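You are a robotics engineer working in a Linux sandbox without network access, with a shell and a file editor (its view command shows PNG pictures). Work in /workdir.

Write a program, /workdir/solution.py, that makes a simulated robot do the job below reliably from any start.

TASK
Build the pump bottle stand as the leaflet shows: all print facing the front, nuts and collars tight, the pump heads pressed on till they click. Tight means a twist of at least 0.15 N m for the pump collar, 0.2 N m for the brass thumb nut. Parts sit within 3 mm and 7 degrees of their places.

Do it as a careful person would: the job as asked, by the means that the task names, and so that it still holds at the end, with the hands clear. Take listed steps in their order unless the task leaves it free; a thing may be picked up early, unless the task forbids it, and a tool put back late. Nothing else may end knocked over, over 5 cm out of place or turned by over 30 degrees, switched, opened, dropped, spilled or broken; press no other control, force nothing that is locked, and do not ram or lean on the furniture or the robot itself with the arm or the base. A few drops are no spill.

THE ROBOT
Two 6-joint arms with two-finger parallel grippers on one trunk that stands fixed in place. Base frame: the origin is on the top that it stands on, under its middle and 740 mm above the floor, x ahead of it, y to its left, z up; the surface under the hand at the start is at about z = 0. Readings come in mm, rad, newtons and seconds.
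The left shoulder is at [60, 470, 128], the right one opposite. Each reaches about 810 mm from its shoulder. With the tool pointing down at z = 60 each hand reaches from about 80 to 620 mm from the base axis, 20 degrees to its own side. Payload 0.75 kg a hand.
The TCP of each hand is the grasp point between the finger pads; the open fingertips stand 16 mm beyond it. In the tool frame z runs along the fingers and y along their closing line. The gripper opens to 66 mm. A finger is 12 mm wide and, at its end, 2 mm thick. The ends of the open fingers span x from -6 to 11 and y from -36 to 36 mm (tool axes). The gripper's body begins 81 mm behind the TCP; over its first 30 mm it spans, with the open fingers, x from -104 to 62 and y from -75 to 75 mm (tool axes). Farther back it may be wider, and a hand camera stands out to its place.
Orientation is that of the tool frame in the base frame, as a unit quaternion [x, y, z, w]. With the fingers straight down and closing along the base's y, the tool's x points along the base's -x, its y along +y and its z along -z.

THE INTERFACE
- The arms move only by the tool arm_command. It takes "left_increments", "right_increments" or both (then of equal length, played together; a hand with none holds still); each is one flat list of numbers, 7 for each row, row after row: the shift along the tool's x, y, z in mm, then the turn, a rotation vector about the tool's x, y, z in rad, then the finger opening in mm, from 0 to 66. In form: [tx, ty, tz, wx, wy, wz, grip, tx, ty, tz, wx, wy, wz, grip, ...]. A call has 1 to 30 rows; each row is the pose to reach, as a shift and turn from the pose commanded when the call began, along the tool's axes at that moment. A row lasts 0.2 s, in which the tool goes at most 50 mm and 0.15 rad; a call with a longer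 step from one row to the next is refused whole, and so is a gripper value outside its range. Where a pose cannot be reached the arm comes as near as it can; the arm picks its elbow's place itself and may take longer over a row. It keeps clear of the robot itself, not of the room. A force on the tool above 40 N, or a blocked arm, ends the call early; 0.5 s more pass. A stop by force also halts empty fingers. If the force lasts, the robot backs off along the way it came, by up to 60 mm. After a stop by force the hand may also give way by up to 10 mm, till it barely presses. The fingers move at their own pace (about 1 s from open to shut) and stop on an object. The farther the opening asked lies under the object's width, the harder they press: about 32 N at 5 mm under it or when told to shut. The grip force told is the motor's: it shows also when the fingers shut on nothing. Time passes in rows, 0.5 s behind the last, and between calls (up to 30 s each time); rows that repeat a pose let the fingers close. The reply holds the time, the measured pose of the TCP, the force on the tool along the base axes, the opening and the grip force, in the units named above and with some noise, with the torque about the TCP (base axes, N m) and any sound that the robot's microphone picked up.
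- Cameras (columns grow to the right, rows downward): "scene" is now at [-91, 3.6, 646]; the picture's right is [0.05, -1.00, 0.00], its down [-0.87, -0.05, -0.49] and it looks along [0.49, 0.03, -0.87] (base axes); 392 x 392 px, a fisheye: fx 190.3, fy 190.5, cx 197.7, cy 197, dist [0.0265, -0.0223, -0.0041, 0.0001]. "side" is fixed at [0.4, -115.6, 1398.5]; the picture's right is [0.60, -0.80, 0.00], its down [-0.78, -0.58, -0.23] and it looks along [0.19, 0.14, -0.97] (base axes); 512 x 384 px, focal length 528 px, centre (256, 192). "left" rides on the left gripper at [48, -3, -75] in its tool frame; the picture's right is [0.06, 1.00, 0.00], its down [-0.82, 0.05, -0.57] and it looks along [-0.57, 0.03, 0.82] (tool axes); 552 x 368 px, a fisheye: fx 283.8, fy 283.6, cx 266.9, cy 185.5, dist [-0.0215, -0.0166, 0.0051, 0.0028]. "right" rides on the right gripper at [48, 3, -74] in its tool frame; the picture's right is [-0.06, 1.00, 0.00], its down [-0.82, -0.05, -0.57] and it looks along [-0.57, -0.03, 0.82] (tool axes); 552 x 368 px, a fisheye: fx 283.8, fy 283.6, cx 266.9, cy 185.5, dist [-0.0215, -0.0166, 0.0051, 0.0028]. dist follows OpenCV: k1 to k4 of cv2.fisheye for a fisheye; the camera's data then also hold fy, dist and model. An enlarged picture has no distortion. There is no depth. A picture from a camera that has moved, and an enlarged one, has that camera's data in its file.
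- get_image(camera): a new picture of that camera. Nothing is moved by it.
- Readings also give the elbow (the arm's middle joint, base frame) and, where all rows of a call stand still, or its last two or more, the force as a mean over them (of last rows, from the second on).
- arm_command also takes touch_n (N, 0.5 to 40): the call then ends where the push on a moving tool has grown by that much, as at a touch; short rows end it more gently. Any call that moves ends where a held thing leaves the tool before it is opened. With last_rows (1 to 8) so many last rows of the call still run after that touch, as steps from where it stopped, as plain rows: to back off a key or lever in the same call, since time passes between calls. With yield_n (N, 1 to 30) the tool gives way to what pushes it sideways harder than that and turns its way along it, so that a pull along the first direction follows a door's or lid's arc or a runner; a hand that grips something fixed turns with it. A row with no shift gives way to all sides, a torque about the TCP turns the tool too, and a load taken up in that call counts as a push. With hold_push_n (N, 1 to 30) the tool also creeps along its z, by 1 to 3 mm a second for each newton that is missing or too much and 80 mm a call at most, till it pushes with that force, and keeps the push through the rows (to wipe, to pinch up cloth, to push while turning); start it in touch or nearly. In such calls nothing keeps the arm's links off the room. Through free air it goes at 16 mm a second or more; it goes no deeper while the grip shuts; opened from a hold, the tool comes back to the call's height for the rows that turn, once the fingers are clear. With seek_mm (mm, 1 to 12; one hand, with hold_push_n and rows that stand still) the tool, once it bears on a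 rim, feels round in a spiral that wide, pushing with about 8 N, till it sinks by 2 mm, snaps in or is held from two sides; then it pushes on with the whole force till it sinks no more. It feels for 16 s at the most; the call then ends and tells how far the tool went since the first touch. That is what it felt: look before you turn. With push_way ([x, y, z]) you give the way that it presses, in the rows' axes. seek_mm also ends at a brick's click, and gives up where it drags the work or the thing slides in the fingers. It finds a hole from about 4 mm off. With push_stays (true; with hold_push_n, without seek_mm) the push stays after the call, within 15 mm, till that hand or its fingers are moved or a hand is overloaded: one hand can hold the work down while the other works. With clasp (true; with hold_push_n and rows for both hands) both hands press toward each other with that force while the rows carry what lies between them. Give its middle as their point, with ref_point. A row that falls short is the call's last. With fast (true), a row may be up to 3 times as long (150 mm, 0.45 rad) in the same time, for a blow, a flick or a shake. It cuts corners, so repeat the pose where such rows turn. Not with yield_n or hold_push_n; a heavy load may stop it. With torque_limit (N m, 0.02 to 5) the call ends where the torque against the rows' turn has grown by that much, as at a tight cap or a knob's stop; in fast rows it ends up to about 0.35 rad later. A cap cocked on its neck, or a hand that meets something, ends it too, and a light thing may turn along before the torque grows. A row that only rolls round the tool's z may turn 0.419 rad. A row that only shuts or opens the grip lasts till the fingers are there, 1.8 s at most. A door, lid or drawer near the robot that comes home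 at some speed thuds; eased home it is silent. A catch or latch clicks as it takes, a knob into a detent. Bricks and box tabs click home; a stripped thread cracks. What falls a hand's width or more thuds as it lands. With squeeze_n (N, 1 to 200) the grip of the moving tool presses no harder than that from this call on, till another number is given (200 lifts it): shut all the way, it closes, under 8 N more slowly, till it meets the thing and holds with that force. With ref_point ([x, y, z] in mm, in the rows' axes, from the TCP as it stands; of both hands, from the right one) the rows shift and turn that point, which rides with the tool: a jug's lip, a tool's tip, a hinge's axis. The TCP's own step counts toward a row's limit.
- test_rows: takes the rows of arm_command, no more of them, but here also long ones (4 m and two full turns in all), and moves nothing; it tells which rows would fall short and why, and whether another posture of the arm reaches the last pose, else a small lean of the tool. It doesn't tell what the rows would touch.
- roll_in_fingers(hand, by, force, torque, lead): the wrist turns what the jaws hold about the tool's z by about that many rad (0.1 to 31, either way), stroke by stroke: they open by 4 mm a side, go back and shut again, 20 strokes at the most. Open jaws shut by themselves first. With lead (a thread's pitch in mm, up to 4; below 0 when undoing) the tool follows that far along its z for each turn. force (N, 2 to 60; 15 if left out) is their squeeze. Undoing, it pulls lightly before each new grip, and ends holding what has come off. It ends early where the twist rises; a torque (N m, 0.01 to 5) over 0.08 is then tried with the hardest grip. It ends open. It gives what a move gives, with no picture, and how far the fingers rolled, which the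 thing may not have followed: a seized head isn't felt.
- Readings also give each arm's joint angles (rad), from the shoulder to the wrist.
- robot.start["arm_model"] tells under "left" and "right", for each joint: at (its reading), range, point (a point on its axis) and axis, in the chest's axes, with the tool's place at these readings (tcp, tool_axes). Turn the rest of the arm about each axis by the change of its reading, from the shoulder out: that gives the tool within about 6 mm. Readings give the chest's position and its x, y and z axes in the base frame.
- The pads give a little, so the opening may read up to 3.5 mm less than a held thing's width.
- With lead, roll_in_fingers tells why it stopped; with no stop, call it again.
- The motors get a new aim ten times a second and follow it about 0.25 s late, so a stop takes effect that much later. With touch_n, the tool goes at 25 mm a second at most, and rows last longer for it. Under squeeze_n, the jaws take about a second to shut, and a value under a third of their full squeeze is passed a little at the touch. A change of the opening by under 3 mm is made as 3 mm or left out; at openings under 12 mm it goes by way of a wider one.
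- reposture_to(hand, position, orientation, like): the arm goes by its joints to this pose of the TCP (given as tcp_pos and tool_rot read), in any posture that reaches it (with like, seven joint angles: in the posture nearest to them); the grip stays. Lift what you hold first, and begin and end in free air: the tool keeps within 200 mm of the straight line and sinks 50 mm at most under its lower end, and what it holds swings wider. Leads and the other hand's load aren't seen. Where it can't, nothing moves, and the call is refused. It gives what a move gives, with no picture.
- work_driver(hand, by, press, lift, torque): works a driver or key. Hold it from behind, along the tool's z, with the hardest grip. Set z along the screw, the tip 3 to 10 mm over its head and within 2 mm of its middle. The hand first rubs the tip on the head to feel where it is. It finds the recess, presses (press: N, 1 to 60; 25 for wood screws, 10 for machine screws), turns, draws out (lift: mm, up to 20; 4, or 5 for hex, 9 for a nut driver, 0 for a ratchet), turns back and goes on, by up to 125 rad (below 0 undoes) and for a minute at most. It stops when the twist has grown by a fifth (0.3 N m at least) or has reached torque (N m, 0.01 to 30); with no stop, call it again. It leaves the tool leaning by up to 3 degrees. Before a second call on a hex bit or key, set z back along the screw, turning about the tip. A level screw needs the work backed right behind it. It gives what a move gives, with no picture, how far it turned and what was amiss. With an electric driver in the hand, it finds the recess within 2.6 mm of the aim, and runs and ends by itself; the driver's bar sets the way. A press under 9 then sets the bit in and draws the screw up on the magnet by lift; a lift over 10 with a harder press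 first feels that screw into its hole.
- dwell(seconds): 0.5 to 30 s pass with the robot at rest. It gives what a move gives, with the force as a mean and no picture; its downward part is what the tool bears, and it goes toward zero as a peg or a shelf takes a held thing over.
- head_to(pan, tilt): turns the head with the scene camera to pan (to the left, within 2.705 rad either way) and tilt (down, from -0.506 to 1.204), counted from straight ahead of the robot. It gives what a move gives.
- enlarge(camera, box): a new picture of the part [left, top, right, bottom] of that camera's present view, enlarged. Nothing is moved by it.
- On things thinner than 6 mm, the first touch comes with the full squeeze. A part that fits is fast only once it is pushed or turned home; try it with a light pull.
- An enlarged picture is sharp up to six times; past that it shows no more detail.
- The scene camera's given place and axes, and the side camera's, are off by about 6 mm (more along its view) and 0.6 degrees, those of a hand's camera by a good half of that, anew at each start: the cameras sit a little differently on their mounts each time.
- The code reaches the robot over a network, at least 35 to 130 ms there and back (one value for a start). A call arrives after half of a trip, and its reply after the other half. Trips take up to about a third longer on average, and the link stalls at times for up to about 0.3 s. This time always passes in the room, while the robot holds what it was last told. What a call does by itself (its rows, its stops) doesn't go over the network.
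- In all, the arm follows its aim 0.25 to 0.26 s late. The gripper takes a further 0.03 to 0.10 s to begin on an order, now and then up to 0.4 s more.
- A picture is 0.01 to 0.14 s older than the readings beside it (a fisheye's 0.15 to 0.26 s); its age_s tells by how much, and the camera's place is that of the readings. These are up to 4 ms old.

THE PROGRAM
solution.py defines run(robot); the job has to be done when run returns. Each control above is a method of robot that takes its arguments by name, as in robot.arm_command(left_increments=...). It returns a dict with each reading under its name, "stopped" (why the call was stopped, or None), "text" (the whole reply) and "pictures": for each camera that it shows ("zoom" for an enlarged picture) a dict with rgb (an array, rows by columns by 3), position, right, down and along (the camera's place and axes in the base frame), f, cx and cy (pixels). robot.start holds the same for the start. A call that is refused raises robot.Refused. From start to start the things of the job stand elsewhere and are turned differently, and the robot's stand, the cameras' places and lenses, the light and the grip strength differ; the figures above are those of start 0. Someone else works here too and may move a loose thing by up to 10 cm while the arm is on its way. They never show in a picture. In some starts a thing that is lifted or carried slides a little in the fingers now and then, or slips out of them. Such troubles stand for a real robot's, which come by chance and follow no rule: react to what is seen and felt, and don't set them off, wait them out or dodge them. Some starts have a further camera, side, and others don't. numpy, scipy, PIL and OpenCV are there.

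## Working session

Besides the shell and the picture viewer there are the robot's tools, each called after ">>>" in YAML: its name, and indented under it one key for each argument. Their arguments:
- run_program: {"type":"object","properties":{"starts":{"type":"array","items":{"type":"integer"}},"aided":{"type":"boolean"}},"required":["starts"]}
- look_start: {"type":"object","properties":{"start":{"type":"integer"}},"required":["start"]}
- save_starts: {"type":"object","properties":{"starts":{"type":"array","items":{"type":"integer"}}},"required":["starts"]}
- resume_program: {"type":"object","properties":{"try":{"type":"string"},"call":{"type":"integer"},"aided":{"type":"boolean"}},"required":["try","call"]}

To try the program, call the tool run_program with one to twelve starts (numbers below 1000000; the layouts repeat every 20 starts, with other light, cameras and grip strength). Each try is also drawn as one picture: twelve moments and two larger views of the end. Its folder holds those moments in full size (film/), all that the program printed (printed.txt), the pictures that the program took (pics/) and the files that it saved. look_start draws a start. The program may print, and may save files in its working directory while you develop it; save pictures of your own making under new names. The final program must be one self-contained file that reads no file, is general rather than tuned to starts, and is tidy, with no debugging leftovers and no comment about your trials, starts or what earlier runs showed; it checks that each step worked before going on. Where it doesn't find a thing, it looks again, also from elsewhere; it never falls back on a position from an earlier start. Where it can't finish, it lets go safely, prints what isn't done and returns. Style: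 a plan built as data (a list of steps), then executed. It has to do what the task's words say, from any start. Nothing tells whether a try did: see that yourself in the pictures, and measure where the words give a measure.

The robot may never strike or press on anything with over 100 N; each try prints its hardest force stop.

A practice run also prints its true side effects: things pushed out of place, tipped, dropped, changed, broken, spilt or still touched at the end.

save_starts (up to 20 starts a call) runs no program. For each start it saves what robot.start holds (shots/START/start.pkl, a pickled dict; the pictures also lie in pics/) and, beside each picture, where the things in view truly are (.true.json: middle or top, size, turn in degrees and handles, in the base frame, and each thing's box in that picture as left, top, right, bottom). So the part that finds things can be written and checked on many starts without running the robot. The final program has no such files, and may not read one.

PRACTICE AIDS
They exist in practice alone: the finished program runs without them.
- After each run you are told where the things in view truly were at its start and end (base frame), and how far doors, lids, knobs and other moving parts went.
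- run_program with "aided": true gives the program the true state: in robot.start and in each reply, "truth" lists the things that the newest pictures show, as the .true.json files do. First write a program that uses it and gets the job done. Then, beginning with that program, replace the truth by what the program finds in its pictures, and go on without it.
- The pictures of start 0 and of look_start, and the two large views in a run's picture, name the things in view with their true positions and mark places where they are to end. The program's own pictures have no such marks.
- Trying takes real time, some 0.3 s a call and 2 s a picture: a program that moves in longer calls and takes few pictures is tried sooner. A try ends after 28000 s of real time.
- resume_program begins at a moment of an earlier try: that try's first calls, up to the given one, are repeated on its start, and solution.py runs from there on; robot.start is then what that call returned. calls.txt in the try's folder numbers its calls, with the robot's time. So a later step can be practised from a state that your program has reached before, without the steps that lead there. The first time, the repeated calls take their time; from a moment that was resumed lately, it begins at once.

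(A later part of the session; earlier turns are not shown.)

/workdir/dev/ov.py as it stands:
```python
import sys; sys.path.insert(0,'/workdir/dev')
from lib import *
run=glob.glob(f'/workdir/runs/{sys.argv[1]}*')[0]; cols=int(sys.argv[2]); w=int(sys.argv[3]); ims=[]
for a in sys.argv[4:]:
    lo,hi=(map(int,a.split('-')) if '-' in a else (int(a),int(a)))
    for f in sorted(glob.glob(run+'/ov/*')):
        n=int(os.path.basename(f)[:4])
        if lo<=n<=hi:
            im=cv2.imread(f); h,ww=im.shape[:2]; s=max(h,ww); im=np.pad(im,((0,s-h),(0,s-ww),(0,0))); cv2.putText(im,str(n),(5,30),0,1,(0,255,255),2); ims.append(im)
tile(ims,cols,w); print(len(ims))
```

```bash
cd /workdir; for k in sign bottle bar "thumb nut" "pump body" collar head; do echo "## $k"; grep -h "CONFIRM.*$k \(True\|False\)" runs/047_*/log.txt | python3 -c "
import sys,re,numpy as np
np.set_printoptions(precision=1,suppress=True,linewidth=200)
R=[]
for l in sys.stdin:
    m=re.search(r'(True|False) \[(.*?)\] tilt (\S+) yaw (\S+)',l); R.append([*map(float,m[2].split()),float(m[3]),float(m[4])])
R=np.array(R); print(len(R),'mean',R.mean(0),'sd',R.std(0),'min',R.min(0),'max',R.max(0))
"; done; grep "CONFIRM.*\(collar\|nut\|bar\)" runs/047_start20{0,2,3,7}/log.txt | cut -c12-100
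```

```text
## sign
30 mean [ 0.1 -0.4 -0.1  1.9 -0.1] sd [0.3 0.5 0.3 1.  0.3] min [-0.5 -1.3 -0.6  0.  -1. ] max [0.4 0.6 0.9 3.6 0.5]
## bottle
30 mean [ 0.2 -0.5  0.2  0.5  0.2] sd [0.4 0.5 0.7 0.2 0.4] min [-0.5 -1.3 -1.1  0.2 -0.8] max [1.3 1.  1.2 0.8 1.9]
## bar
10 mean [ 0.3 -0.1  1.5  0.8 -0.2] sd [0.7 0.7 0.6 1.1 0.3] min [-1.5 -0.9  0.8  0.1 -0.7] max [1.4 1.4 2.7 4.1 0.3]
## thumb nut
20 mean [-0.1 -0.4  1.4  0.4  0. ] sd [0.4 1.3 1.5 0.2 0. ] min [-0.6 -2.1 -0.4  0.1 -0. ] max [ 0.6  2.9  5.9  0.8 -0. ]
## pump body
24 mean [-0.2 -0.7  0.5  0.6  0. ] sd [0.4 0.7 0.9 0.4 0. ] min [-1.  -1.9 -2.7  0.1 -0. ] max [ 0.4  0.7  2.1  1.8 -0. ]
## collar
52 mean [-0.   0.3  2.5  0.4  0. ] sd [0.3 0.4 0.7 0.2 0. ] min [-0.5 -0.7 -0.2  0.1  0. ] max [0.6 1.  3.8 0.9 0. ]
## head
15 mean [-0.   0.1  0.7  2.5  0.2] sd [0.3 0.5 0.7 1.4 0.4] min [-0.5 -1.1 -0.7  0.2 -0.2] max [0.4 0.7 1.7 4.4 1.3]
art200/log.txt:   [241] CONFIRM locking bar True [-0.1 -0.6  0.9] tilt 0.3 yaw -0.3 | loc
art200/log.txt:   [355] CONFIRM left thumb nut True [-0.6  0.2  0.2] tilt 0.4 yaw 0.0 |  
art200/log.txt:   [535] CONFIRM right thumb nut True [-0.5 -1.6  2.2] tilt 0.4 yaw -0.0 |
art200/log.txt:   [699] CONFIRM shampoo pump collar True [ 0.6 -0.4  1.5] tilt 0.4 yaw 0.
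art200/log.txt:   [778] CONFIRM conditioner pump collar False [-0.1  1.   3.8] tilt 0.6 y
art200/log.txt:   [814] CONFIRM conditioner pump collar True [ 0.5 -0.5  2.2] tilt 0.3 ya
art200/log.txt:   [870] CONFIRM body wash pump collar False [-0.4  0.5  3.7] tilt 0.2 yaw
art200/log.txt:   [898] CONFIRM body wash pump collar False [0.1 0.2 2.6] tilt 0.6 yaw 0.
art200/log.txt:   [934] CONFIRM body wash pump collar False [0.  0.3 2.7] tilt 0.5 yaw 0.
art200/log.txt:   [962] CONFIRM body wash pump collar False [-0.1  0.3  2.7] tilt 0.4 yaw
art200/log.txt:   [994] CONFIRM body wash pump collar False [-0.1  0.5  2.7] tilt 0.5 yaw
art200/log.txt:   [1023] CONFIRM body wash pump collar False [-0.   0.5  2.6] tilt 0.5 ya
art202/log.txt:   [325] CONFIRM locking bar True [ 0.2 -0.9  1.3] tilt 0.8 yaw -0.0 | loc
art202/log.txt:   [453] CONFIRM left thumb nut False [-0.6 -1.   4. ] tilt 0.7 yaw -0.0 |
art202/log.txt:   [577] CONFIRM left thumb nut True [-0.2 -1.1  0.7] tilt 0.1 yaw 0.0 |  
art202/log.txt:   [683] CONFIRM right thumb nut False [0.  0.3 5.9] tilt 0.5 yaw -0.0 |  
art202/log.txt:   [812] CONFIRM right thumb nut False [-0.6 -1.9  2.6] tilt 0.3 yaw 0.0 |
art202/log.txt:   [850] CONFIRM right thumb nut False [-0.5 -2.1  2.7] tilt 0.5 yaw -0.0 
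art202/log.txt:   [929] CONFIRM right thumb nut True [-0.3 -2.   2. ] tilt 0.5 yaw -0.0 |
art202/log.txt:   [1087] CONFIRM shampoo pump collar False [-0.3  0.8  2.8] tilt 0.3 yaw 
art202/log.txt:   [1115] CONFIRM shampoo pump collar False [-0.4  0.6  2.7] tilt 0.1 yaw 
art202/log.txt:   [1155] CONFIRM shampoo pump collar False [-0.4  0.5  2.9] tilt 0.2 yaw 
art202/log.txt:   [1189] CONFIRM shampoo pump collar True [-0.1  0.3  2.1] tilt 0.2 yaw -
art202/log.txt:   [1256] CONFIRM conditioner pump collar False [-0.5  0.2  3.4] tilt 0.3 
art202/log.txt:   [1290] CONFIRM conditioner pump collar False [-0.4 -0.   3. ] tilt 0.4 
art202/log.txt:   [1325] CONFIRM conditioner pump collar True [-0.4 -0.1  2.4] tilt 0.5 y
art202/log.txt:   [1395] CONFIRM body wash pump collar False [-0.1  0.9  2.7] tilt 0.4 ya
art202/log.txt:   [1430] CONFIRM body wash pump collar False [-0.1  0.8  3. ] tilt 0.2 ya
art202/log.txt:   [1459] CONFIRM body wash pump collar False [-0.   0.6  2.8] tilt 0.2 ya
art202/log.txt:   [1495] CONFIRM body wash pump collar False [0.  0.7 2.9] tilt 0.1 yaw 0
art202/log.txt:   [1530] CONFIRM body wash pump collar False [0.  0.6 2.8] tilt 0.1 yaw -
art202/log.txt:   [1561] CONFIRM body wash pump collar False [-0.1  0.5  2.8] tilt 0.3 ya
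art203/log.txt:   [285] CONFIRM locking bar True [-1.5  0.1  2. ] tilt 4.1 yaw -0.3 | loc
art203/log.txt:   [389] CONFIRM left thumb nut True [0.1 0.8 0.8] tilt 0.7 yaw -0.0 |  | 
art203/log.txt:   [483] CONFIRM right thumb nut True [0.2 0.  1.4] tilt 0.8 yaw -0.0 |  |
art203/log.txt:   [640] CONFIRM shampoo pump collar False [0.2 0.5 2.9] tilt 0.8 yaw 0.0 
art203/log.txt:   [672] CONFIRM shampoo pump collar True [0.2 0.2 2.1] tilt 0.3 yaw 0.0 |
art203/log.txt:   [730] CONFIRM conditioner pump collar False [-0.5 -0.3  3.2] tilt 0.4 y
art203/log.txt:   [777] CONFIRM conditioner pump collar True [-0.3 -0.7  2.2] tilt 0.6 ya
art203/log.txt:   [836] CONFIRM body wash pump collar False [ 0.3 -0.   2.7] tilt 0.4 yaw
art203/log.txt:   [874] CONFIRM body wash pump collar True [ 0.2 -0.1  2.4] tilt 0.4 yaw 
art207/log.txt:   [278] CONFIRM locking bar True [ 1.4 -0.6  1.6] tilt 0.5 yaw 0.3 | lock
art207/log.txt:   [425] CONFIRM left thumb nut True [ 0.6 -1.3  0.7] tilt 0.2 yaw -0.0 | 
art207/log.txt:   [544] CONFIRM right thumb nut True [ 0.4 -0.2  0.4] tilt 0.4 yaw -0.0 |
art207/log.txt:   [699] CONFIRM shampoo pump collar True [-0.3  0.7  1.6] tilt 0.1 yaw 0.
art207/log.txt:   [755] CONFIRM conditioner pump collar True [-0.2 -0.4  2.1] tilt 0.2 ya
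art207/log.txt:   [819] CONFIRM body wash pump collar True [-0.3 -0.1  1.9] tilt 0.2 yaw 
```

```bash
cd /workdir; grep "TWISTS.*nut" runs/047_*/log.txt | sed 's/runs.047_start//; s/.log.txt: *//; s/ thumb nut//; s/TWISTS //; s/0\./\./g' | cut -c1-150; grep -h "PRESS" runs/047_*/log.txt | awk '{print $3,$4}' | sort | uniq -c; grep -h "grip 0 ->" runs/047_*/log.txt | awk '$NF>20{print int($NF)}' | sort -n | uniq -c
```

```text
200[351] left True [.21 .3  .29 .25 .21 .15 .15 .08 .17 .29 .31]
200[471] right False [.1  .11 .05 .11 .12 .15 .12 .1  .12 .11 .13 .13 .13 .16 .14 .14 .15 .12]
200[506] right False [.11 .16 .18 .16 .19 .2  .2  .18 .16 .19 .21 .23 .22 .23 .2  .2  .23 .22]
200[531] right True [.22 .19 .15 .11 .17 .29 .37]
201[369] left True [.2  .22 .34]
201[480] right True [.35]
202[400] left False [.06 .07 .1  .05 .08 .08 .06 .08 .05]
202[449] left True [.27 .3 ]
202[486] left False [.06 .09 .06 .06 .04 .05 .05 .05 .06]
202[543] left False [.14 .07 .1  .11 .11 .15 .13 .15 .14 .09 .14 .16 .18 .17 .14 .15 .13 .2 ]
202[573] left True [.16 .17 .18 .19 .22 .24 .19 .22 .25 .22 .3 ]
202[628] right False [.05 .08 .04 .1  .07 .03 .02 .08 .06]
202[679] right True [.16 .12 .17 .12 .18 .19 .21 .25 .28 .23 .31]
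202[729] right False [.17 .16 .17 .19 .15 .14 .12 .13 .16 .12 .11 .12 .15 .17 .12 .14 .13 .15]
202[781] right False [.15 .11 .11 .16 .09 .13 .11 .13 .11 .18 .19 .18 .18 .14 .16 .19 .18 .2 ]
202[808] right True [.21 .22 .18 .1  .16 .27 .35]
202[846] right True [.25 .23 .18 .1  .18 .22 .36]
202[895] right False [.22 .21 .16 .08 .14 .17 .21 .2  .18 .22 .16 .2  .24 .23 .21 .25 .2  .19]
202[925] right True [.2  .11 .11 .22 .29 .39]
203[385] left True [.2  .24 .27 .31]
203[479] right True [.25 .27 .35]
205[379] left False [.08 .09 .07 .11 .08 .07 .07 .09 .07]
205[417] left True [.24 .16 .16 .12 .21 .24 .33]
205[518] right False [.04 .05 .05 .08 .02 .06 .07 .05 .06]
205[558] right False [.09 .06 .1  .06 .04 .02 .04 .05 .05]
205[578] right True [.22 .25 .29 .34]
206[384] left True [.24 .3 ]
206[446] right False [.01 .03 .07 .03 .07 .04 .1  .05 .09]
206[509] right True [.24 .31]
207[370] left False [.07 .06 .08 .1  .06 .09 .08 .08 .03]
207[421] left True [.27 .28 .3  .25 .21 .15 .12 .09 .04 .06 .18 .21 .31]
207[477] right False [.1  .11 .05 .05 .11 .08 .05 .05 .1 ]
207[540] right True [.25 .22 .32]
209[406] left True [.23 .26 .23 .32]
209[468] right False [.07 .06 .09 .05 .07 .1  .07 .08 .08]
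209[527] right True [.28 .23 .34]
      1 True 2
     10 True 4
      4 True 5
     16 27
     26 28
     47 29
     51 30
     26 31
     51 32
     69 33
```

```bash
cd /workdir; grep -n "regrip\|TWISTS\|CONFIRM\|lag \| ! \|sink" runs/047_start202/log.txt | awk -F'[][]' '$2>=320 && $2<=930 || /lag/' | sed 's/stopped in row/row/; s/(right hand): the torque grew.*//; s/^[0-9]*: *//' | cut -c1-190 | head -120
```

```text
[321] sink True [0.43 0.37 2.81] [ 1.4 -3.3  4.5]
[325] CONFIRM locking bar True [ 0.2 -0.9  1.3] tilt 0.8 yaw -0.0 | locking bar [241.0, 4.0, 111.0] y-19.0 t0 | bottle stand [241.0, 4.0, 62.0] y161.0 t0
[348] sink True [-0.96 -0.61  6.61] [-3.5 -5.3  6.8]
[360] regrip gap 5.4 [-0.96 -0.16 13.37] stand [239.  -9.] 167.0
[372] regrip gap 4.7 [-0.46 -0.14 17.88] stand [241.   0.] 161.5
[381] regrip gap 3.8 [-0.14  0.3  13.81] stand [239.  -6.] 164.5
[382] ! row 7 
[391] regrip gap 4.9 [ 2.73  0.65 14.67] stand [244.   8.] 157.3
[400] TWISTS left thumb nut False [0.06 0.07 0.1  0.05 0.08 0.08 0.06 0.08 0.05]
lag [0.8 0.9 0.4 0.6 0.8 0.1 0.5 0.4 0.7] open [22.4 22.4 22.4 22.4 22.4 22.4 22.4 22.4 22.4] force [11.9 15.7  0.1] [ -3.7 -10.5  -7.7]
[408] regrip gap 5.0 [ 0.82  0.23 16.67] stand [244.   7.] 157.3
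[423] regrip gap 4.1 [-0.44  0.13 16.52] stand [244.   7.] 157.3
[432] regrip gap 3.2 [-0.14  0.65 14.99] stand [244.   7.] 157.3
[433] ! row 2 
[447] regrip gap 3.7 [ 4.13  0.38 15.48] stand [247.  11.] 152.5
[449] TWISTS left thumb nut True [0.27 0.3 ]
lag [1.9 2.2] open [22.5 22.4] force [ -6.8 -16.7   0.1] [-2.  -8.6 -0.2]
[453] CONFIRM left thumb nut False [-0.6 -1.   4. ] tilt 0.7 yaw -0.0 |  | bottle stand [241.0, 0.0, 62.0] y159.0 t0
[466] regrip gap 0.7 [-1.31 -1.11 17.97] stand [238. -11.] 164.0
[467] ! row 21 
[477] regrip gap 1.6 [ 2.18  0.44 17.25] stand [238. -10.] 164.2
[486] TWISTS left thumb nut False [0.06 0.09 0.06 0.06 0.04 0.05 0.05 0.05 0.06]
lag [0.9 0.5 0.7 0.3 0.3 0.6 0.8 0.2 0.8] open [23.7 23.7 23.7 23.7 23.7 23.7 23.7 23.7 23.7] force [-3.8 -9.   2.5] [ -8.5 -16.5  -0.6]
[493] regrip gap 2.9 [ 0.11  0.26 18.51] stand [238. -13.] 164.7
[504] regrip gap 2.3 [-0.18 -0.53 18.24] stand [238. -14.] 164.6
[505] ! row 15 
[525] regrip gap 2.8 [ 0.56  0.26 16.93] stand [239. -12.] 162.7
[543] TWISTS left thumb nut False [0.14 0.07 0.1  0.11 0.11 0.15 0.13 0.15 0.14 0.09 0.14 0.16 0.18 0.17 0.14 0.15 0.13 0.2 ]
lag [0.7 0.5 1.4 1.  1.4 1.2 1.6 0.9 1.3 1.2 1.7 1.  1.6 1.3 1.9 1.2 1.6 1.7] open [23.7 23.7 23.7 23.7 23.7 23.7 23.7 23.7 23.7 23.7 23.7 23.7 23.7 23.7 23.7 23.7 23.7 23.7] force [ 1.7  4.
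[552] regrip gap -0.2 [-0.33 -0.03 23.31] stand [239. -13.] 163.3
[553] ! row 5 
[562] regrip gap 0.3 [ 2.47  0.04 16.68] stand [239. -12.] 163.3
[573] TWISTS left thumb nut True [0.16 0.17 0.18 0.19 0.22 0.24 0.19 0.22 0.25 0.22 0.3 ]
lag [1.9 1.5 1.2 2.3 1.7 1.7 1.4 1.6 1.3 1.3 2. ] open [23.4 23.4 23.3 23.3 23.3 23.3 23.3 23.3 23.3 23.3 23.3] force [6.4 7.4 8.4] [-1.  -2.   4.1]
[577] CONFIRM left thumb nut True [-0.2 -1.1  0.7] tilt 0.1 yaw 0.0 |  | bottle stand [241.0, -2.0, 62.0] y158.0 t0
[597] sink True [-0.07 -0.88  5.19] [ 1.3 10.3 15.1]
[608] regrip gap 7.1 [ 0.57  0.19 12.54] stand [247.   9.] 163.6
[609] ! row 21 
[619] regrip gap 7.2 [ 2.22  0.04 12.34] stand [248.  12.] 164.1
[628] TWISTS right thumb nut False [0.05 0.08 0.04 0.1  0.07 0.03 0.02 0.08 0.06]
lag [0.5 0.4 0.9 1.  1.  0.9 0.4 0.5 0.5] open [21.6 21.6 21.6 21.6 21.6 21.6 21.6 21.6 21.6] force [ 1.9  6.4 -3.5] [ 1.7  5.9 -1.2]
[635] regrip gap 6.5 [ 0.44 -0.13 15.3 ] stand [247.   9.] 163.7
[645] regrip gap 5.7 [-0.23 -0.23 14.56] stand [246.  11.] 165.6
[654] regrip gap 4.5 [-0.43 -0.87 14.4 ] stand [245.  10.] 166.0
[655] ! row 20 
[668] regrip gap 5.0 [ 1.98  0.36 14.35] stand [244.   5.] 163.7
[679] TWISTS right thumb nut True [0.16 0.12 0.17 0.12 0.18 0.19 0.21 0.25 0.28 0.23 0.31]
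lag [0.7 0.5 1.6 1.2 1.5 1.7 1.3 2.2 1.5 1.9 2. ] open [21.8 21.8 21.8 21.8 21.8 21.8 21.8 21.8 21.8 21.8 21.8] force [4.5 6.  7.3] [3.4 0.1 4.1]
[683] CONFIRM right thumb nut False [0.  0.3 5.9] tilt 0.5 yaw -0.0 |  | bottle stand [238.0, -5.0, 62.0] y160.0 t0
[701] regrip gap 3.2 [-1.74 -1.2  15.21] stand [243.   5.] 165.4
[702] ! row 21 
[711] regrip gap 3.9 [ 1.92 -0.63 15.07] stand [243.   1.] 162.7
[729] TWISTS right thumb nut False [0.17 0.16 0.17 0.19 0.15 0.14 0.12 0.13 0.16 0.12 0.11 0.12 0.15 0.17 0.12 0.14 0.13 0.15]
lag [1.4 1.2 0.9 1.1 1.4 1.5 1.2 1.4 1.8 0.9 1.1 1.2 1.6 1.5 1.2 1.6 1.8 1.1] open [22.4 22.4 22.4 22.2 22.2 22.2 22.1 22.1 22.1 22.1 22.1 22.  22.  22.  22.  22.  22.  22. ] force [ 4.  16.
[737] regrip gap 2.8 [ 0.6   0.38 18.16] stand [243.   2.] 165.4
[746] regrip gap 1.8 [-0.16  0.05 21.01] stand [243.   4.] 167.2
[754] regrip gap 1.0 [-0.52  0.02 19.92] stand [243.   5.] 167.9
[755] ! row 14 
[763] regrip gap 2.3 [ 3.82 -0.05 17.13] stand [241.  -0.] 165.7
[781] TWISTS right thumb nut False [0.15 0.11 0.11 0.16 0.09 0.13 0.11 0.13 0.11 0.18 0.19 0.18 0.18 0.14 0.16 0.19 0.18 0.2 ]
lag [1.3 0.8 0.9 1.6 0.6 0.8 0.9 1.5 1.3 1.3 1.5 1.3 1.8 1.2 1.7 1.6 1.6 1.7] open [23.5 23.4 23.5 23.4 23.4 23.4 23.4 23.4 23.4 23.4 23.4 23.4 23.4 23.4 23.4 23.4 23.4 23.4] force [ -0.2 -1
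[788] regrip gap 0.8 [ 1.41  0.64 19.94] stand [242.   1.] 166.2
[789] ! row 3 
[801] regrip gap 1.3 [ 2.75 -0.25 20.35] stand [242.   1.] 166.2
[808] TWISTS right thumb nut True [0.21 0.22 0.18 0.1  0.16 0.27 0.35]
lag [1.7 2.  1.2 1.  1.7 2.2 2.5] open [23.9 23.8 23.7 23.5 23.5 23.4 23.4] force [ 4.  26.3  3.2] [ 3.1 19.3 -0.2]
[812] CONFIRM right thumb nut False [-0.6 -1.9  2.6] tilt 0.3 yaw 0.0 |  | bottle stand [236.0, -8.0, 62.0] y162.0 t0
[827] regrip gap 1.6 [-0.21  0.08 17.28] stand [241.   2.] 167.4
[828] ! row 3 
[839] regrip gap 1.8 [ 3.72  0.23 19.41] stand [241.   2.] 167.4
[846] TWISTS right thumb nut True [0.25 0.23 0.18 0.1  0.18 0.22 0.36]
lag [1.1 1.6 1.6 0.9 1.8 2.4 2.8] open [23.9 23.8 23.7 23.5 23.5 23.4 23.4] force [ 0.4  2.2 -0.3] [ 0.1 -0.9 -0.4]
[850] CONFIRM right thumb nut False [-0.5 -2.1  2.7] tilt 0.5 yaw -0.0 |  | bottle stand [236.0, -8.0, 62.0] y162.0 t0
[865] regrip gap 0.8 [-0.14 -0.78 21.76] stand [241.   4.] 168.4
[866] ! row 3 
[877] regrip gap 1.2 [ 3.14 -0.14 17.42] stand [241.   4.] 168.4
[895] TWISTS right thumb nut False [0.22 0.21 0.16 0.08 0.14 0.17 0.21 0.2  0.18 0.22 0.16 0.2  0.24 0.23 0.21 0.25 0.2  0.19]
lag [2.  1.6 1.3 0.6 1.3 1.1 1.2 1.2 0.9 1.6 0.9 1.4 1.1 1.7 1.4 1.7 1.5 1.3] open [23.8 23.7 23.7 23.5 23.4 23.4 23.4 23.4 23.4 23.4 23.4 23.4 23.3 23.3 23.3 23.3 23.3 23.3] force [-1.1 -8.
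[902] regrip gap 1.0 [ 0.21 -0.06 18.19] stand [240.  -4.] 164.3
[903] ! row 3 
[919] regrip gap 1.8 [ 2.81  0.12 17.49] stand [236. -16.] 158.6
[925] TWISTS right thumb nut True [0.2  0.11 0.11 0.22 0.29 0.39]
lag [1.9 0.9 1.1 1.6 1.7 2.6] open [23.7 23.5 23.5 23.4 23.3 23.4] force [2.4 8.7 0.1] [ 4.8 23.1  3.3]
[929] CONFIRM right thumb nut True [-0.3 -2.   2. ] tilt 0.5 yaw -0.0 |  | bottle stand [235.0, -9.0, 62.0] y162.0 t0
lag [1.  1.7 1.5 2.3 2.3 3. ] open [30.8 30.8 30.8 30.8 30.8 30.7] force [ 5.8 10.7  0.6] [ 2.2 -0.2 -2.7]
lag [2.  3.1] open [30. 30.] force [1.8 3.6 7.7] [-0.2 -0.6  4.5]
lag [1.  2.7] open [30.2 30. ] force [ 5.6  9.9 -0.2] [2.6 5.8 1.1]
lag [2.3] open [30.2] force [ -3.3 -10.5   0. ] [ -3.3 -10.5   0. ]
lag [1.4 1.8 1.9 2.4 2.2] open [30.2 30.2 30.2 30.2 30.2] force [ 1.8  1.2 -4.2] [ 2.1 -0.3 -4.4]
lag [1.7 1.8 2.3 2.2 2.9] open [30.6 30.6 30.4 30.2 30.2] force [ 6.1 14.7 -0.5] [ 6.5 15.9  0.4]
lag [1.3 1.8 2.1 2.3 2.4] open [30.6 30.6 30.4 30.2 30.2] force [1.6 2.  8.1] [2.9 6.4 8.3]
lag [0.8 0.8 1.3 1.9 1.9] open [30.3 30.3 30.3 30.2 30.2] force [ 4.8 15.2  0. ] [ 4.7 12.4 -0.4]
lag [1.5 2.7] open [30.8 30.8] force [ -3.2 -11.9  -0.2] [ -3.7 -15.4  -0.2]
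lag [1.8 2.5] open [30.8 30.8] force [ 3.6 14.4 16.7] [ 2.7 13.2 15.2]
lag [2.2] open [30.7] force [ 0.7 -1.8 -5.8] [ 0.7 -1.8 -5.8]
lag [1.6 3.6] open [30.7 30.7] force [ 2.6  9.5 -1.3] [ 4.9 16.7  0.4]
lag [1.4 2.4 3.5] open [30.8 30.8 30.8] force [-2.3 -3.7  2.8] [ 3.3 13.5  9.1]
```

```bash
cd /workdir; awk -F'[][]' '$2>=325 && $2<=470' runs/047_start202/log.txt | grep "see\|settle" | cut -c1-150; python3 dev/ov.py 047_start202 4 380 353-366 426-453
```

```text
   [325] see stand: ok 0.95 s2.3 d=[0.7 1.1 0.4] [-0.1 -0.   0. ]
   [325] see shampoo bottle: ok 1.00 s0.7 d=[ 0.1  0.1 -0.1] [ 0.   0.1 -0.2]
   [325] see conditioner bottle: ok 0.91 s1.4 d=[-0.2  0.3  0.2] [ 0.   0.  -0.4]
   [325] see body wash bottle: ok 1.00 s0.3 d=[ 0.1 -0.  -0. ] [-0.   0.1  0. ]
   [325] see locking bar: ok 0.86/0.88 s1.5 d=[ 0.2 -0.9 -1.6] [-0.7 -0.2 -0. ]
   [330] see left thumb nut: ok 0.97 s2.7 d=[ 1.1  0.3 -1.8] [-0.1  0.3 -0.1]
   [332] see left thumb nut: ok 0.97 s1.0 d=[-0.5 -0.4 -0. ] [-0.1  0.1  0. ]
   [332] settle True 0 calls miss [-1.   0.5 -0.9] -> [-1.   0.5 -0.9] 0.4deg strain 1.4
   [333] settle True 0 calls miss [-0.2 -0.2 -0.4] -> [-0.2 -0.2 -0.4] 0.3deg strain 0.5
   [336] see left thumb nut (held): ok 0.91 s0.2 d=[-0.1  0.1 -0. ] [0.1 0.1 0. ]
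   [339] see left thumb nut (held): ok 0.87/0.87/0.87/0.87 s0.5 d=[0.  0.  0.2] [-0.1 -0.  -0. ]
   [340] see stand: ok 0.83/0.80 s2.2 d=[-0.6 -0.1 -2.3] [0.1 0.1 0.1]
   [342] see left thumb nut (held): ok 0.83/0.84/0.84/0.84 s0.2 d=[-0. -0. -0.] [-0. -0. -0.]
   [343] see stand: ok 0.91 s2.4 d=[ 0.3 -0.4  1.1] [-0.   0.1  0.3]
   [343] settle True 4 calls miss [-1.6 -0.2  2.6] -> [ 0.   0.9 -0.3] 0.2deg strain 4.5
   [355] see stand: ok 0.35/0.85 s5.0 d=[-1.8 13.8  0.2] [-0.   0.3  6.6]
   [355] see left thumb nut: ok 0.93 s0.6 d=[ 0.1  0.4 -0.3] [ 0.5  0.2 -0. ]
   [355] settle True 4 calls miss [-1.3  0.7 -5.6] -> [0.2 0.9 2.4] 0.6deg strain 2.0
   [365] see stand: ok 0.43/0.83 s3.9 d=[-0.8 -9.8  0.2] [-0.1  0.1 -5.4]
   [365] see left thumb nut: ok 0.92 s0.9 d=[-0.1  0.2 -0.6] [-0.1 -0.1 -0. ]
   [365] settle True 6 calls miss [-0.7 -0.8  3.5] -> [-0.3  0.  -1.8] 0.4deg strain 5.1
   [377] see stand: ok 0.47/0.80 s2.5 d=[-0.   7.  -0.2] [0.1 0.  3. ]
   [377] see left thumb nut: ok 0.92 s1.0 d=[ 0.1 -0.2 -1. ] [ 0. -0.  0.]
   [377] settle True 3 calls miss [-1.1 -0.6  0.7] -> [ 0.5 -0.7  2.2] 0.4deg strain 2.4
   [388] see stand: ok 0.25/0.67 s5.4 d=[ -1.9 -14.5  -1.2] [-0.   0.2 -7.4]
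   [388] see left thumb nut: ok 0.96 s5.0 d=[ 0.1 -1.6  1. ] [ 0.  -0.1  0.1]
   [389] settle True 1 calls miss [-0.7  0.9 -0. ] -> [-0.3  0.6 -0.1] 0.3deg strain 1.4
   [404] see stand: FAIL 0.29/0.35 s3.3 d=[-1.3 10.3  0.4] [-0. -0.  4.]
   [404] see left thumb nut: ok 0.91 s3.7 d=[-1.3  2.5 -0.6] [ 0.2  0.2 -0.1]
   [404] settle True 3 calls miss [-0.7 -4.4  1.5] -> [-0.7 -0.   0.5] 0.4deg strain 2.7
   [413] see stand: FAIL 0.29/0.46 s4.4 d=[ 3.5 15.  -0.8] [0.1 0.  4. ]
   [413] see left thumb nut: ok 0.93/0.92 s2.0 d=[ 0.2  2.1 -1. ] [-0.2 -0.1  0. ]
   [413] settle True 9 calls miss [-0.5  1.  -0.4] -> [-0.8 -0.7  0.6] 0.3deg strain 1.8
   [428] see stand: FAIL 0.16/0.40 s3.5 d=[ 0.4 12.1 -1. ] [ 0.2 -0.   2.8]
   [428] see left thumb nut: ok 0.92/0.92 s2.5 d=[-1.   2.4 -0.9] [ 0.1  0.1 -0. ]
   [428] settle True 3 calls miss [-0.7 -1.1  1.2] -> [-0.2 -0.5  1.1] 0.2deg strain 2.6
   [439] see stand: ok 0.53/0.83 s4.3 d=[-2.7 -4.9 -2.2] [ 0.   0.3 -4.9]
   [439] see left thumb nut: ok 0.16/0.94 s4.3 d=[ 1.  -4.6  0.2] [ 0.2 -0.4  0. ]
   [440] settle True 6 calls miss [-1.8  0.9 -2.1] -> [-0.4  0.7  1.7] 0.2deg strain 8.7
   [453] see stand: ok 0.31/0.84 s2.9 d=[ 0.5 11.4 -0.2] [-0.2  0.   5.9]
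   [453] see left thumb nut: ok 0.97 s2.6 d=[-0.9 -0.3  0.2] [-0.2 -0.4  0. ]
   [460] see stand: ok 0.69/0.67 s2.4 d=[0.  0.3 0.5] [-0.3  0.  -0.2]
   [460] see left thumb nut: ok 0.86/0.86 s2.2 d=[-0.3 -0.7 -1. ] [0.  0.5 0. ]
   [464] see stand: ok 0.31/0.74 s4.4 d=[ 0.2 10.9  1.6] [ 0.  -0.1  5.7]
   [464] see left thumb nut: ok 0.95 s3.6 d=[ 0.6  0.9 -2.5] [-0.3  0.2 -0.1]
   [465] settle True 0 calls miss [-0.9  0.1  0.9] -> [-0.9  0.1  0.9] 0.1deg strain 1.2
10
```

View /workdir/pics/t.png

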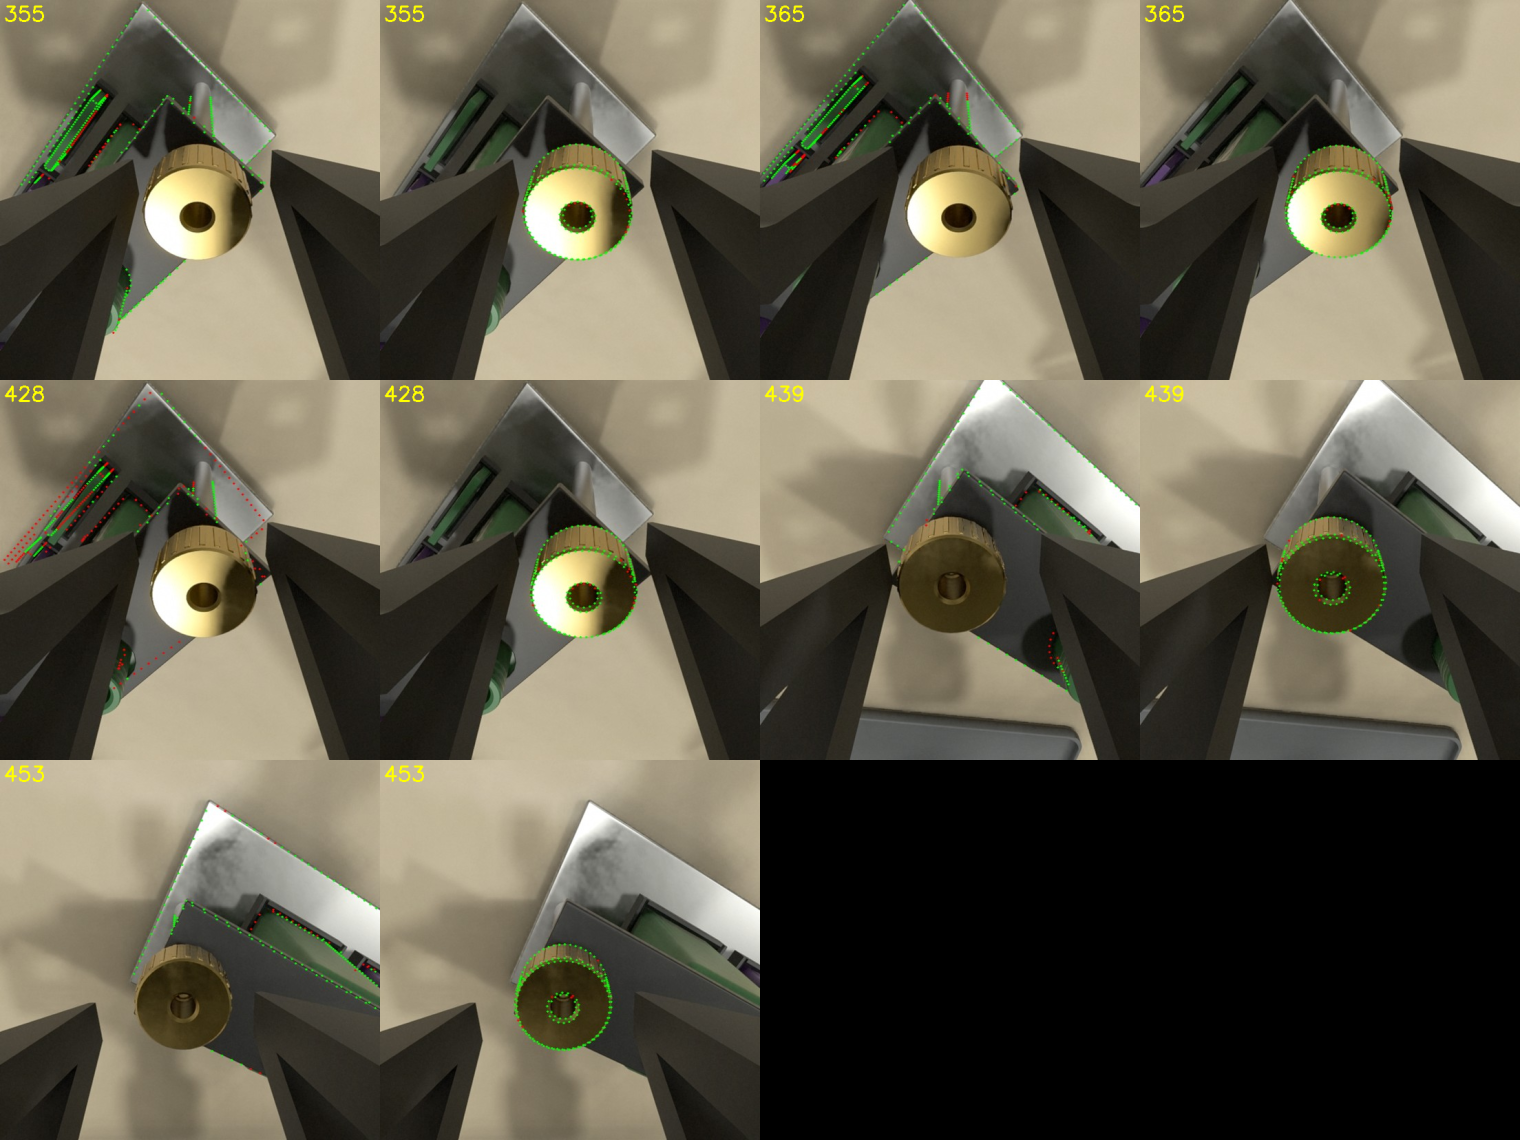

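```bash
cd /workdir; awk -F'[][]' '$2>=228 && $2<=256' runs/047_start208/log.txt | cut -c1-170; awk -F'[][]' '$2>=334 && $2<=348' runs/047_start204/log.txt | cut -c1-170;  python3 dev/ov.py 047_start208 4 380 236-240; cp pics/t.png pics/t1.png; python3 dev/ov.py 047_start204 4 380 342-346; python3 -c "
import cv2,numpy as np
cv2.imwrite('pics/t.png',np.vstack([cv2.imread('pics/t1.png'),cv2.imread('pics/t.png')]))"
```

```text
   [228] see locking bar: ok 0.90 s1.0 d=[-0.3 -0.1 -0.1] [ 0.  -0.1 -0.1]
   [228] settle True 1 calls miss [-0.1 -1.8  0.1] -> [-0.  -0.9  0.7] 0.3deg strain 1.9
   [230] settle True 0 calls miss [-0.7  0.2 -0.6] -> [-0.7  0.2 -0.6] 0.4deg strain 0.8
   [231] grip 0 -> 36.8 force 33.4
   [233] see locking bar (held): ok 0.96 s0.2 d=[-0.2 -0.  -0.1] [ 0.1 -0.1 -0.1]
   [236] see locking bar (held): ok 0.93 s0.3 d=[-0.  0. -0.] [ 0.2  0.1 -0. ]
   [237] see stand: ok 0.96 s2.2 d=[-1.3  1.6  0.1] [ 0.2  0.2 -0.2]
   [237] see shampoo bottle: ok 1.00 s0.4 d=[-0.   0.1  0.1] [ 0. -0. -0.]
   [237] see conditioner bottle: ok 0.99 s1.7 d=[0.2 0.3 0.1] [ 0.3 -0.   0.3]
   [237] see body wash bottle: ok 0.99 s1.5 d=[-0.1  0.2 -0.1] [ 0.1  0.  -0.5]
   [239] see locking bar (held): ok 0.95 s0.2 d=[-0. -0. -0.] [-0.1 -0.   0. ]
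!! recover [240] [('left', 36.8, 'locking bar'), ('right', 43.8, None)] locking bar [237.0, 9.0, 134.0] y-19.0 t0
   [246] see locking bar (held): ok 0.88/0.88/0.88/0.88 s0.4 d=[-0.   0.   0.1] [-0.1  0.1  0. ]
   [246] recovered [251.81 600.73 263.51] left | locking bar [242.0, 599.0, 267.0] y0.0 t0 | bottle stand [238.0, 8.0, 62.0] y161.0 t0
   [248] see locking bar (held): ok 0.96 s0.3 d=[0. 0. 0.] [ 0.1 -0.1 -0. ]
   [249] see stand: ok 0.96 s1.5 d=[-0.2  0.6  0.3] [ 0.1  0.1 -0.3]
   [249] see shampoo bottle: ok 1.00 s0.4 d=[ 0.1  0.1 -0. ] [ 0.  0. -0.]
   [249] see conditioner bottle: ok 0.98 s1.0 d=[ 0.1  0.3 -0. ] [ 0.2 -0.   0.2]
   [249] see body wash bottle: ok 1.00 s2.5 d=[-0.8  0.2 -0.1] [0.1 0.4 0.1]
   [251] see locking bar (held): ok 0.93 s0.2 d=[ 0.1 -0.  -0. ] [-0. -0. -0.]
!! recover [252] [('left', 36.8, 'locking bar'), ('right', 43.8, None)] locking bar [237.0, 8.0, 136.0] y-19.0 t0
   [334] see locking bar: ok 0.93 s0.9 d=[ 0.5 -0.1  0.1] [ 0.  -0.1 -0.1]
   [334] settle True 0 calls miss [-0.1  0.7  0.9] -> [-0.1  0.7  0.9] 0.4deg strain 0.7
   [335] settle True 1 calls miss [-1.   1.2  0.2] -> [-1.4 -0.1  1. ] 0.2deg strain 2.3
   [337] grip 0 -> 37.0 force 31.5
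   [339] see locking bar (held): ok 0.96 s0.7 d=[-0.4  0.   0.2] [ 0.4 -0.1 -0.1]
   [342] see locking bar (held): ok 0.93 s0.6 d=[-0.   0.1 -0.1] [-0.2  0.   0. ]
   [343] see stand: ok 0.94 s2.3 d=[-0.3  2.2  0.8] [ 0.3  0.  -0. ]
   [343] see shampoo bottle: ok 1.00 s0.8 d=[-0.2  0.   0.1] [ 0.1 -0.1 -0.1]
   [343] see conditioner bottle: ok 0.96 s1.9 d=[0.  0.4 0.3] [0.3 0.2 0.3]
   [343] see body wash bottle: ok 0.99 s2.1 d=[-0.1  0.3  0.5] [ 0.4 -0.  -0. ]
   [345] see locking bar (held): ok 0.94 s0.4 d=[ 0.1 -0.  -0.1] [ 0.   0.1 -0. ]
!! recover [346] [('left', 37.0, 'locking bar'), ('right', 11.9, None)] locking bar [244.0, 120.0, 140.0] y-20.0 t0
6
6
```

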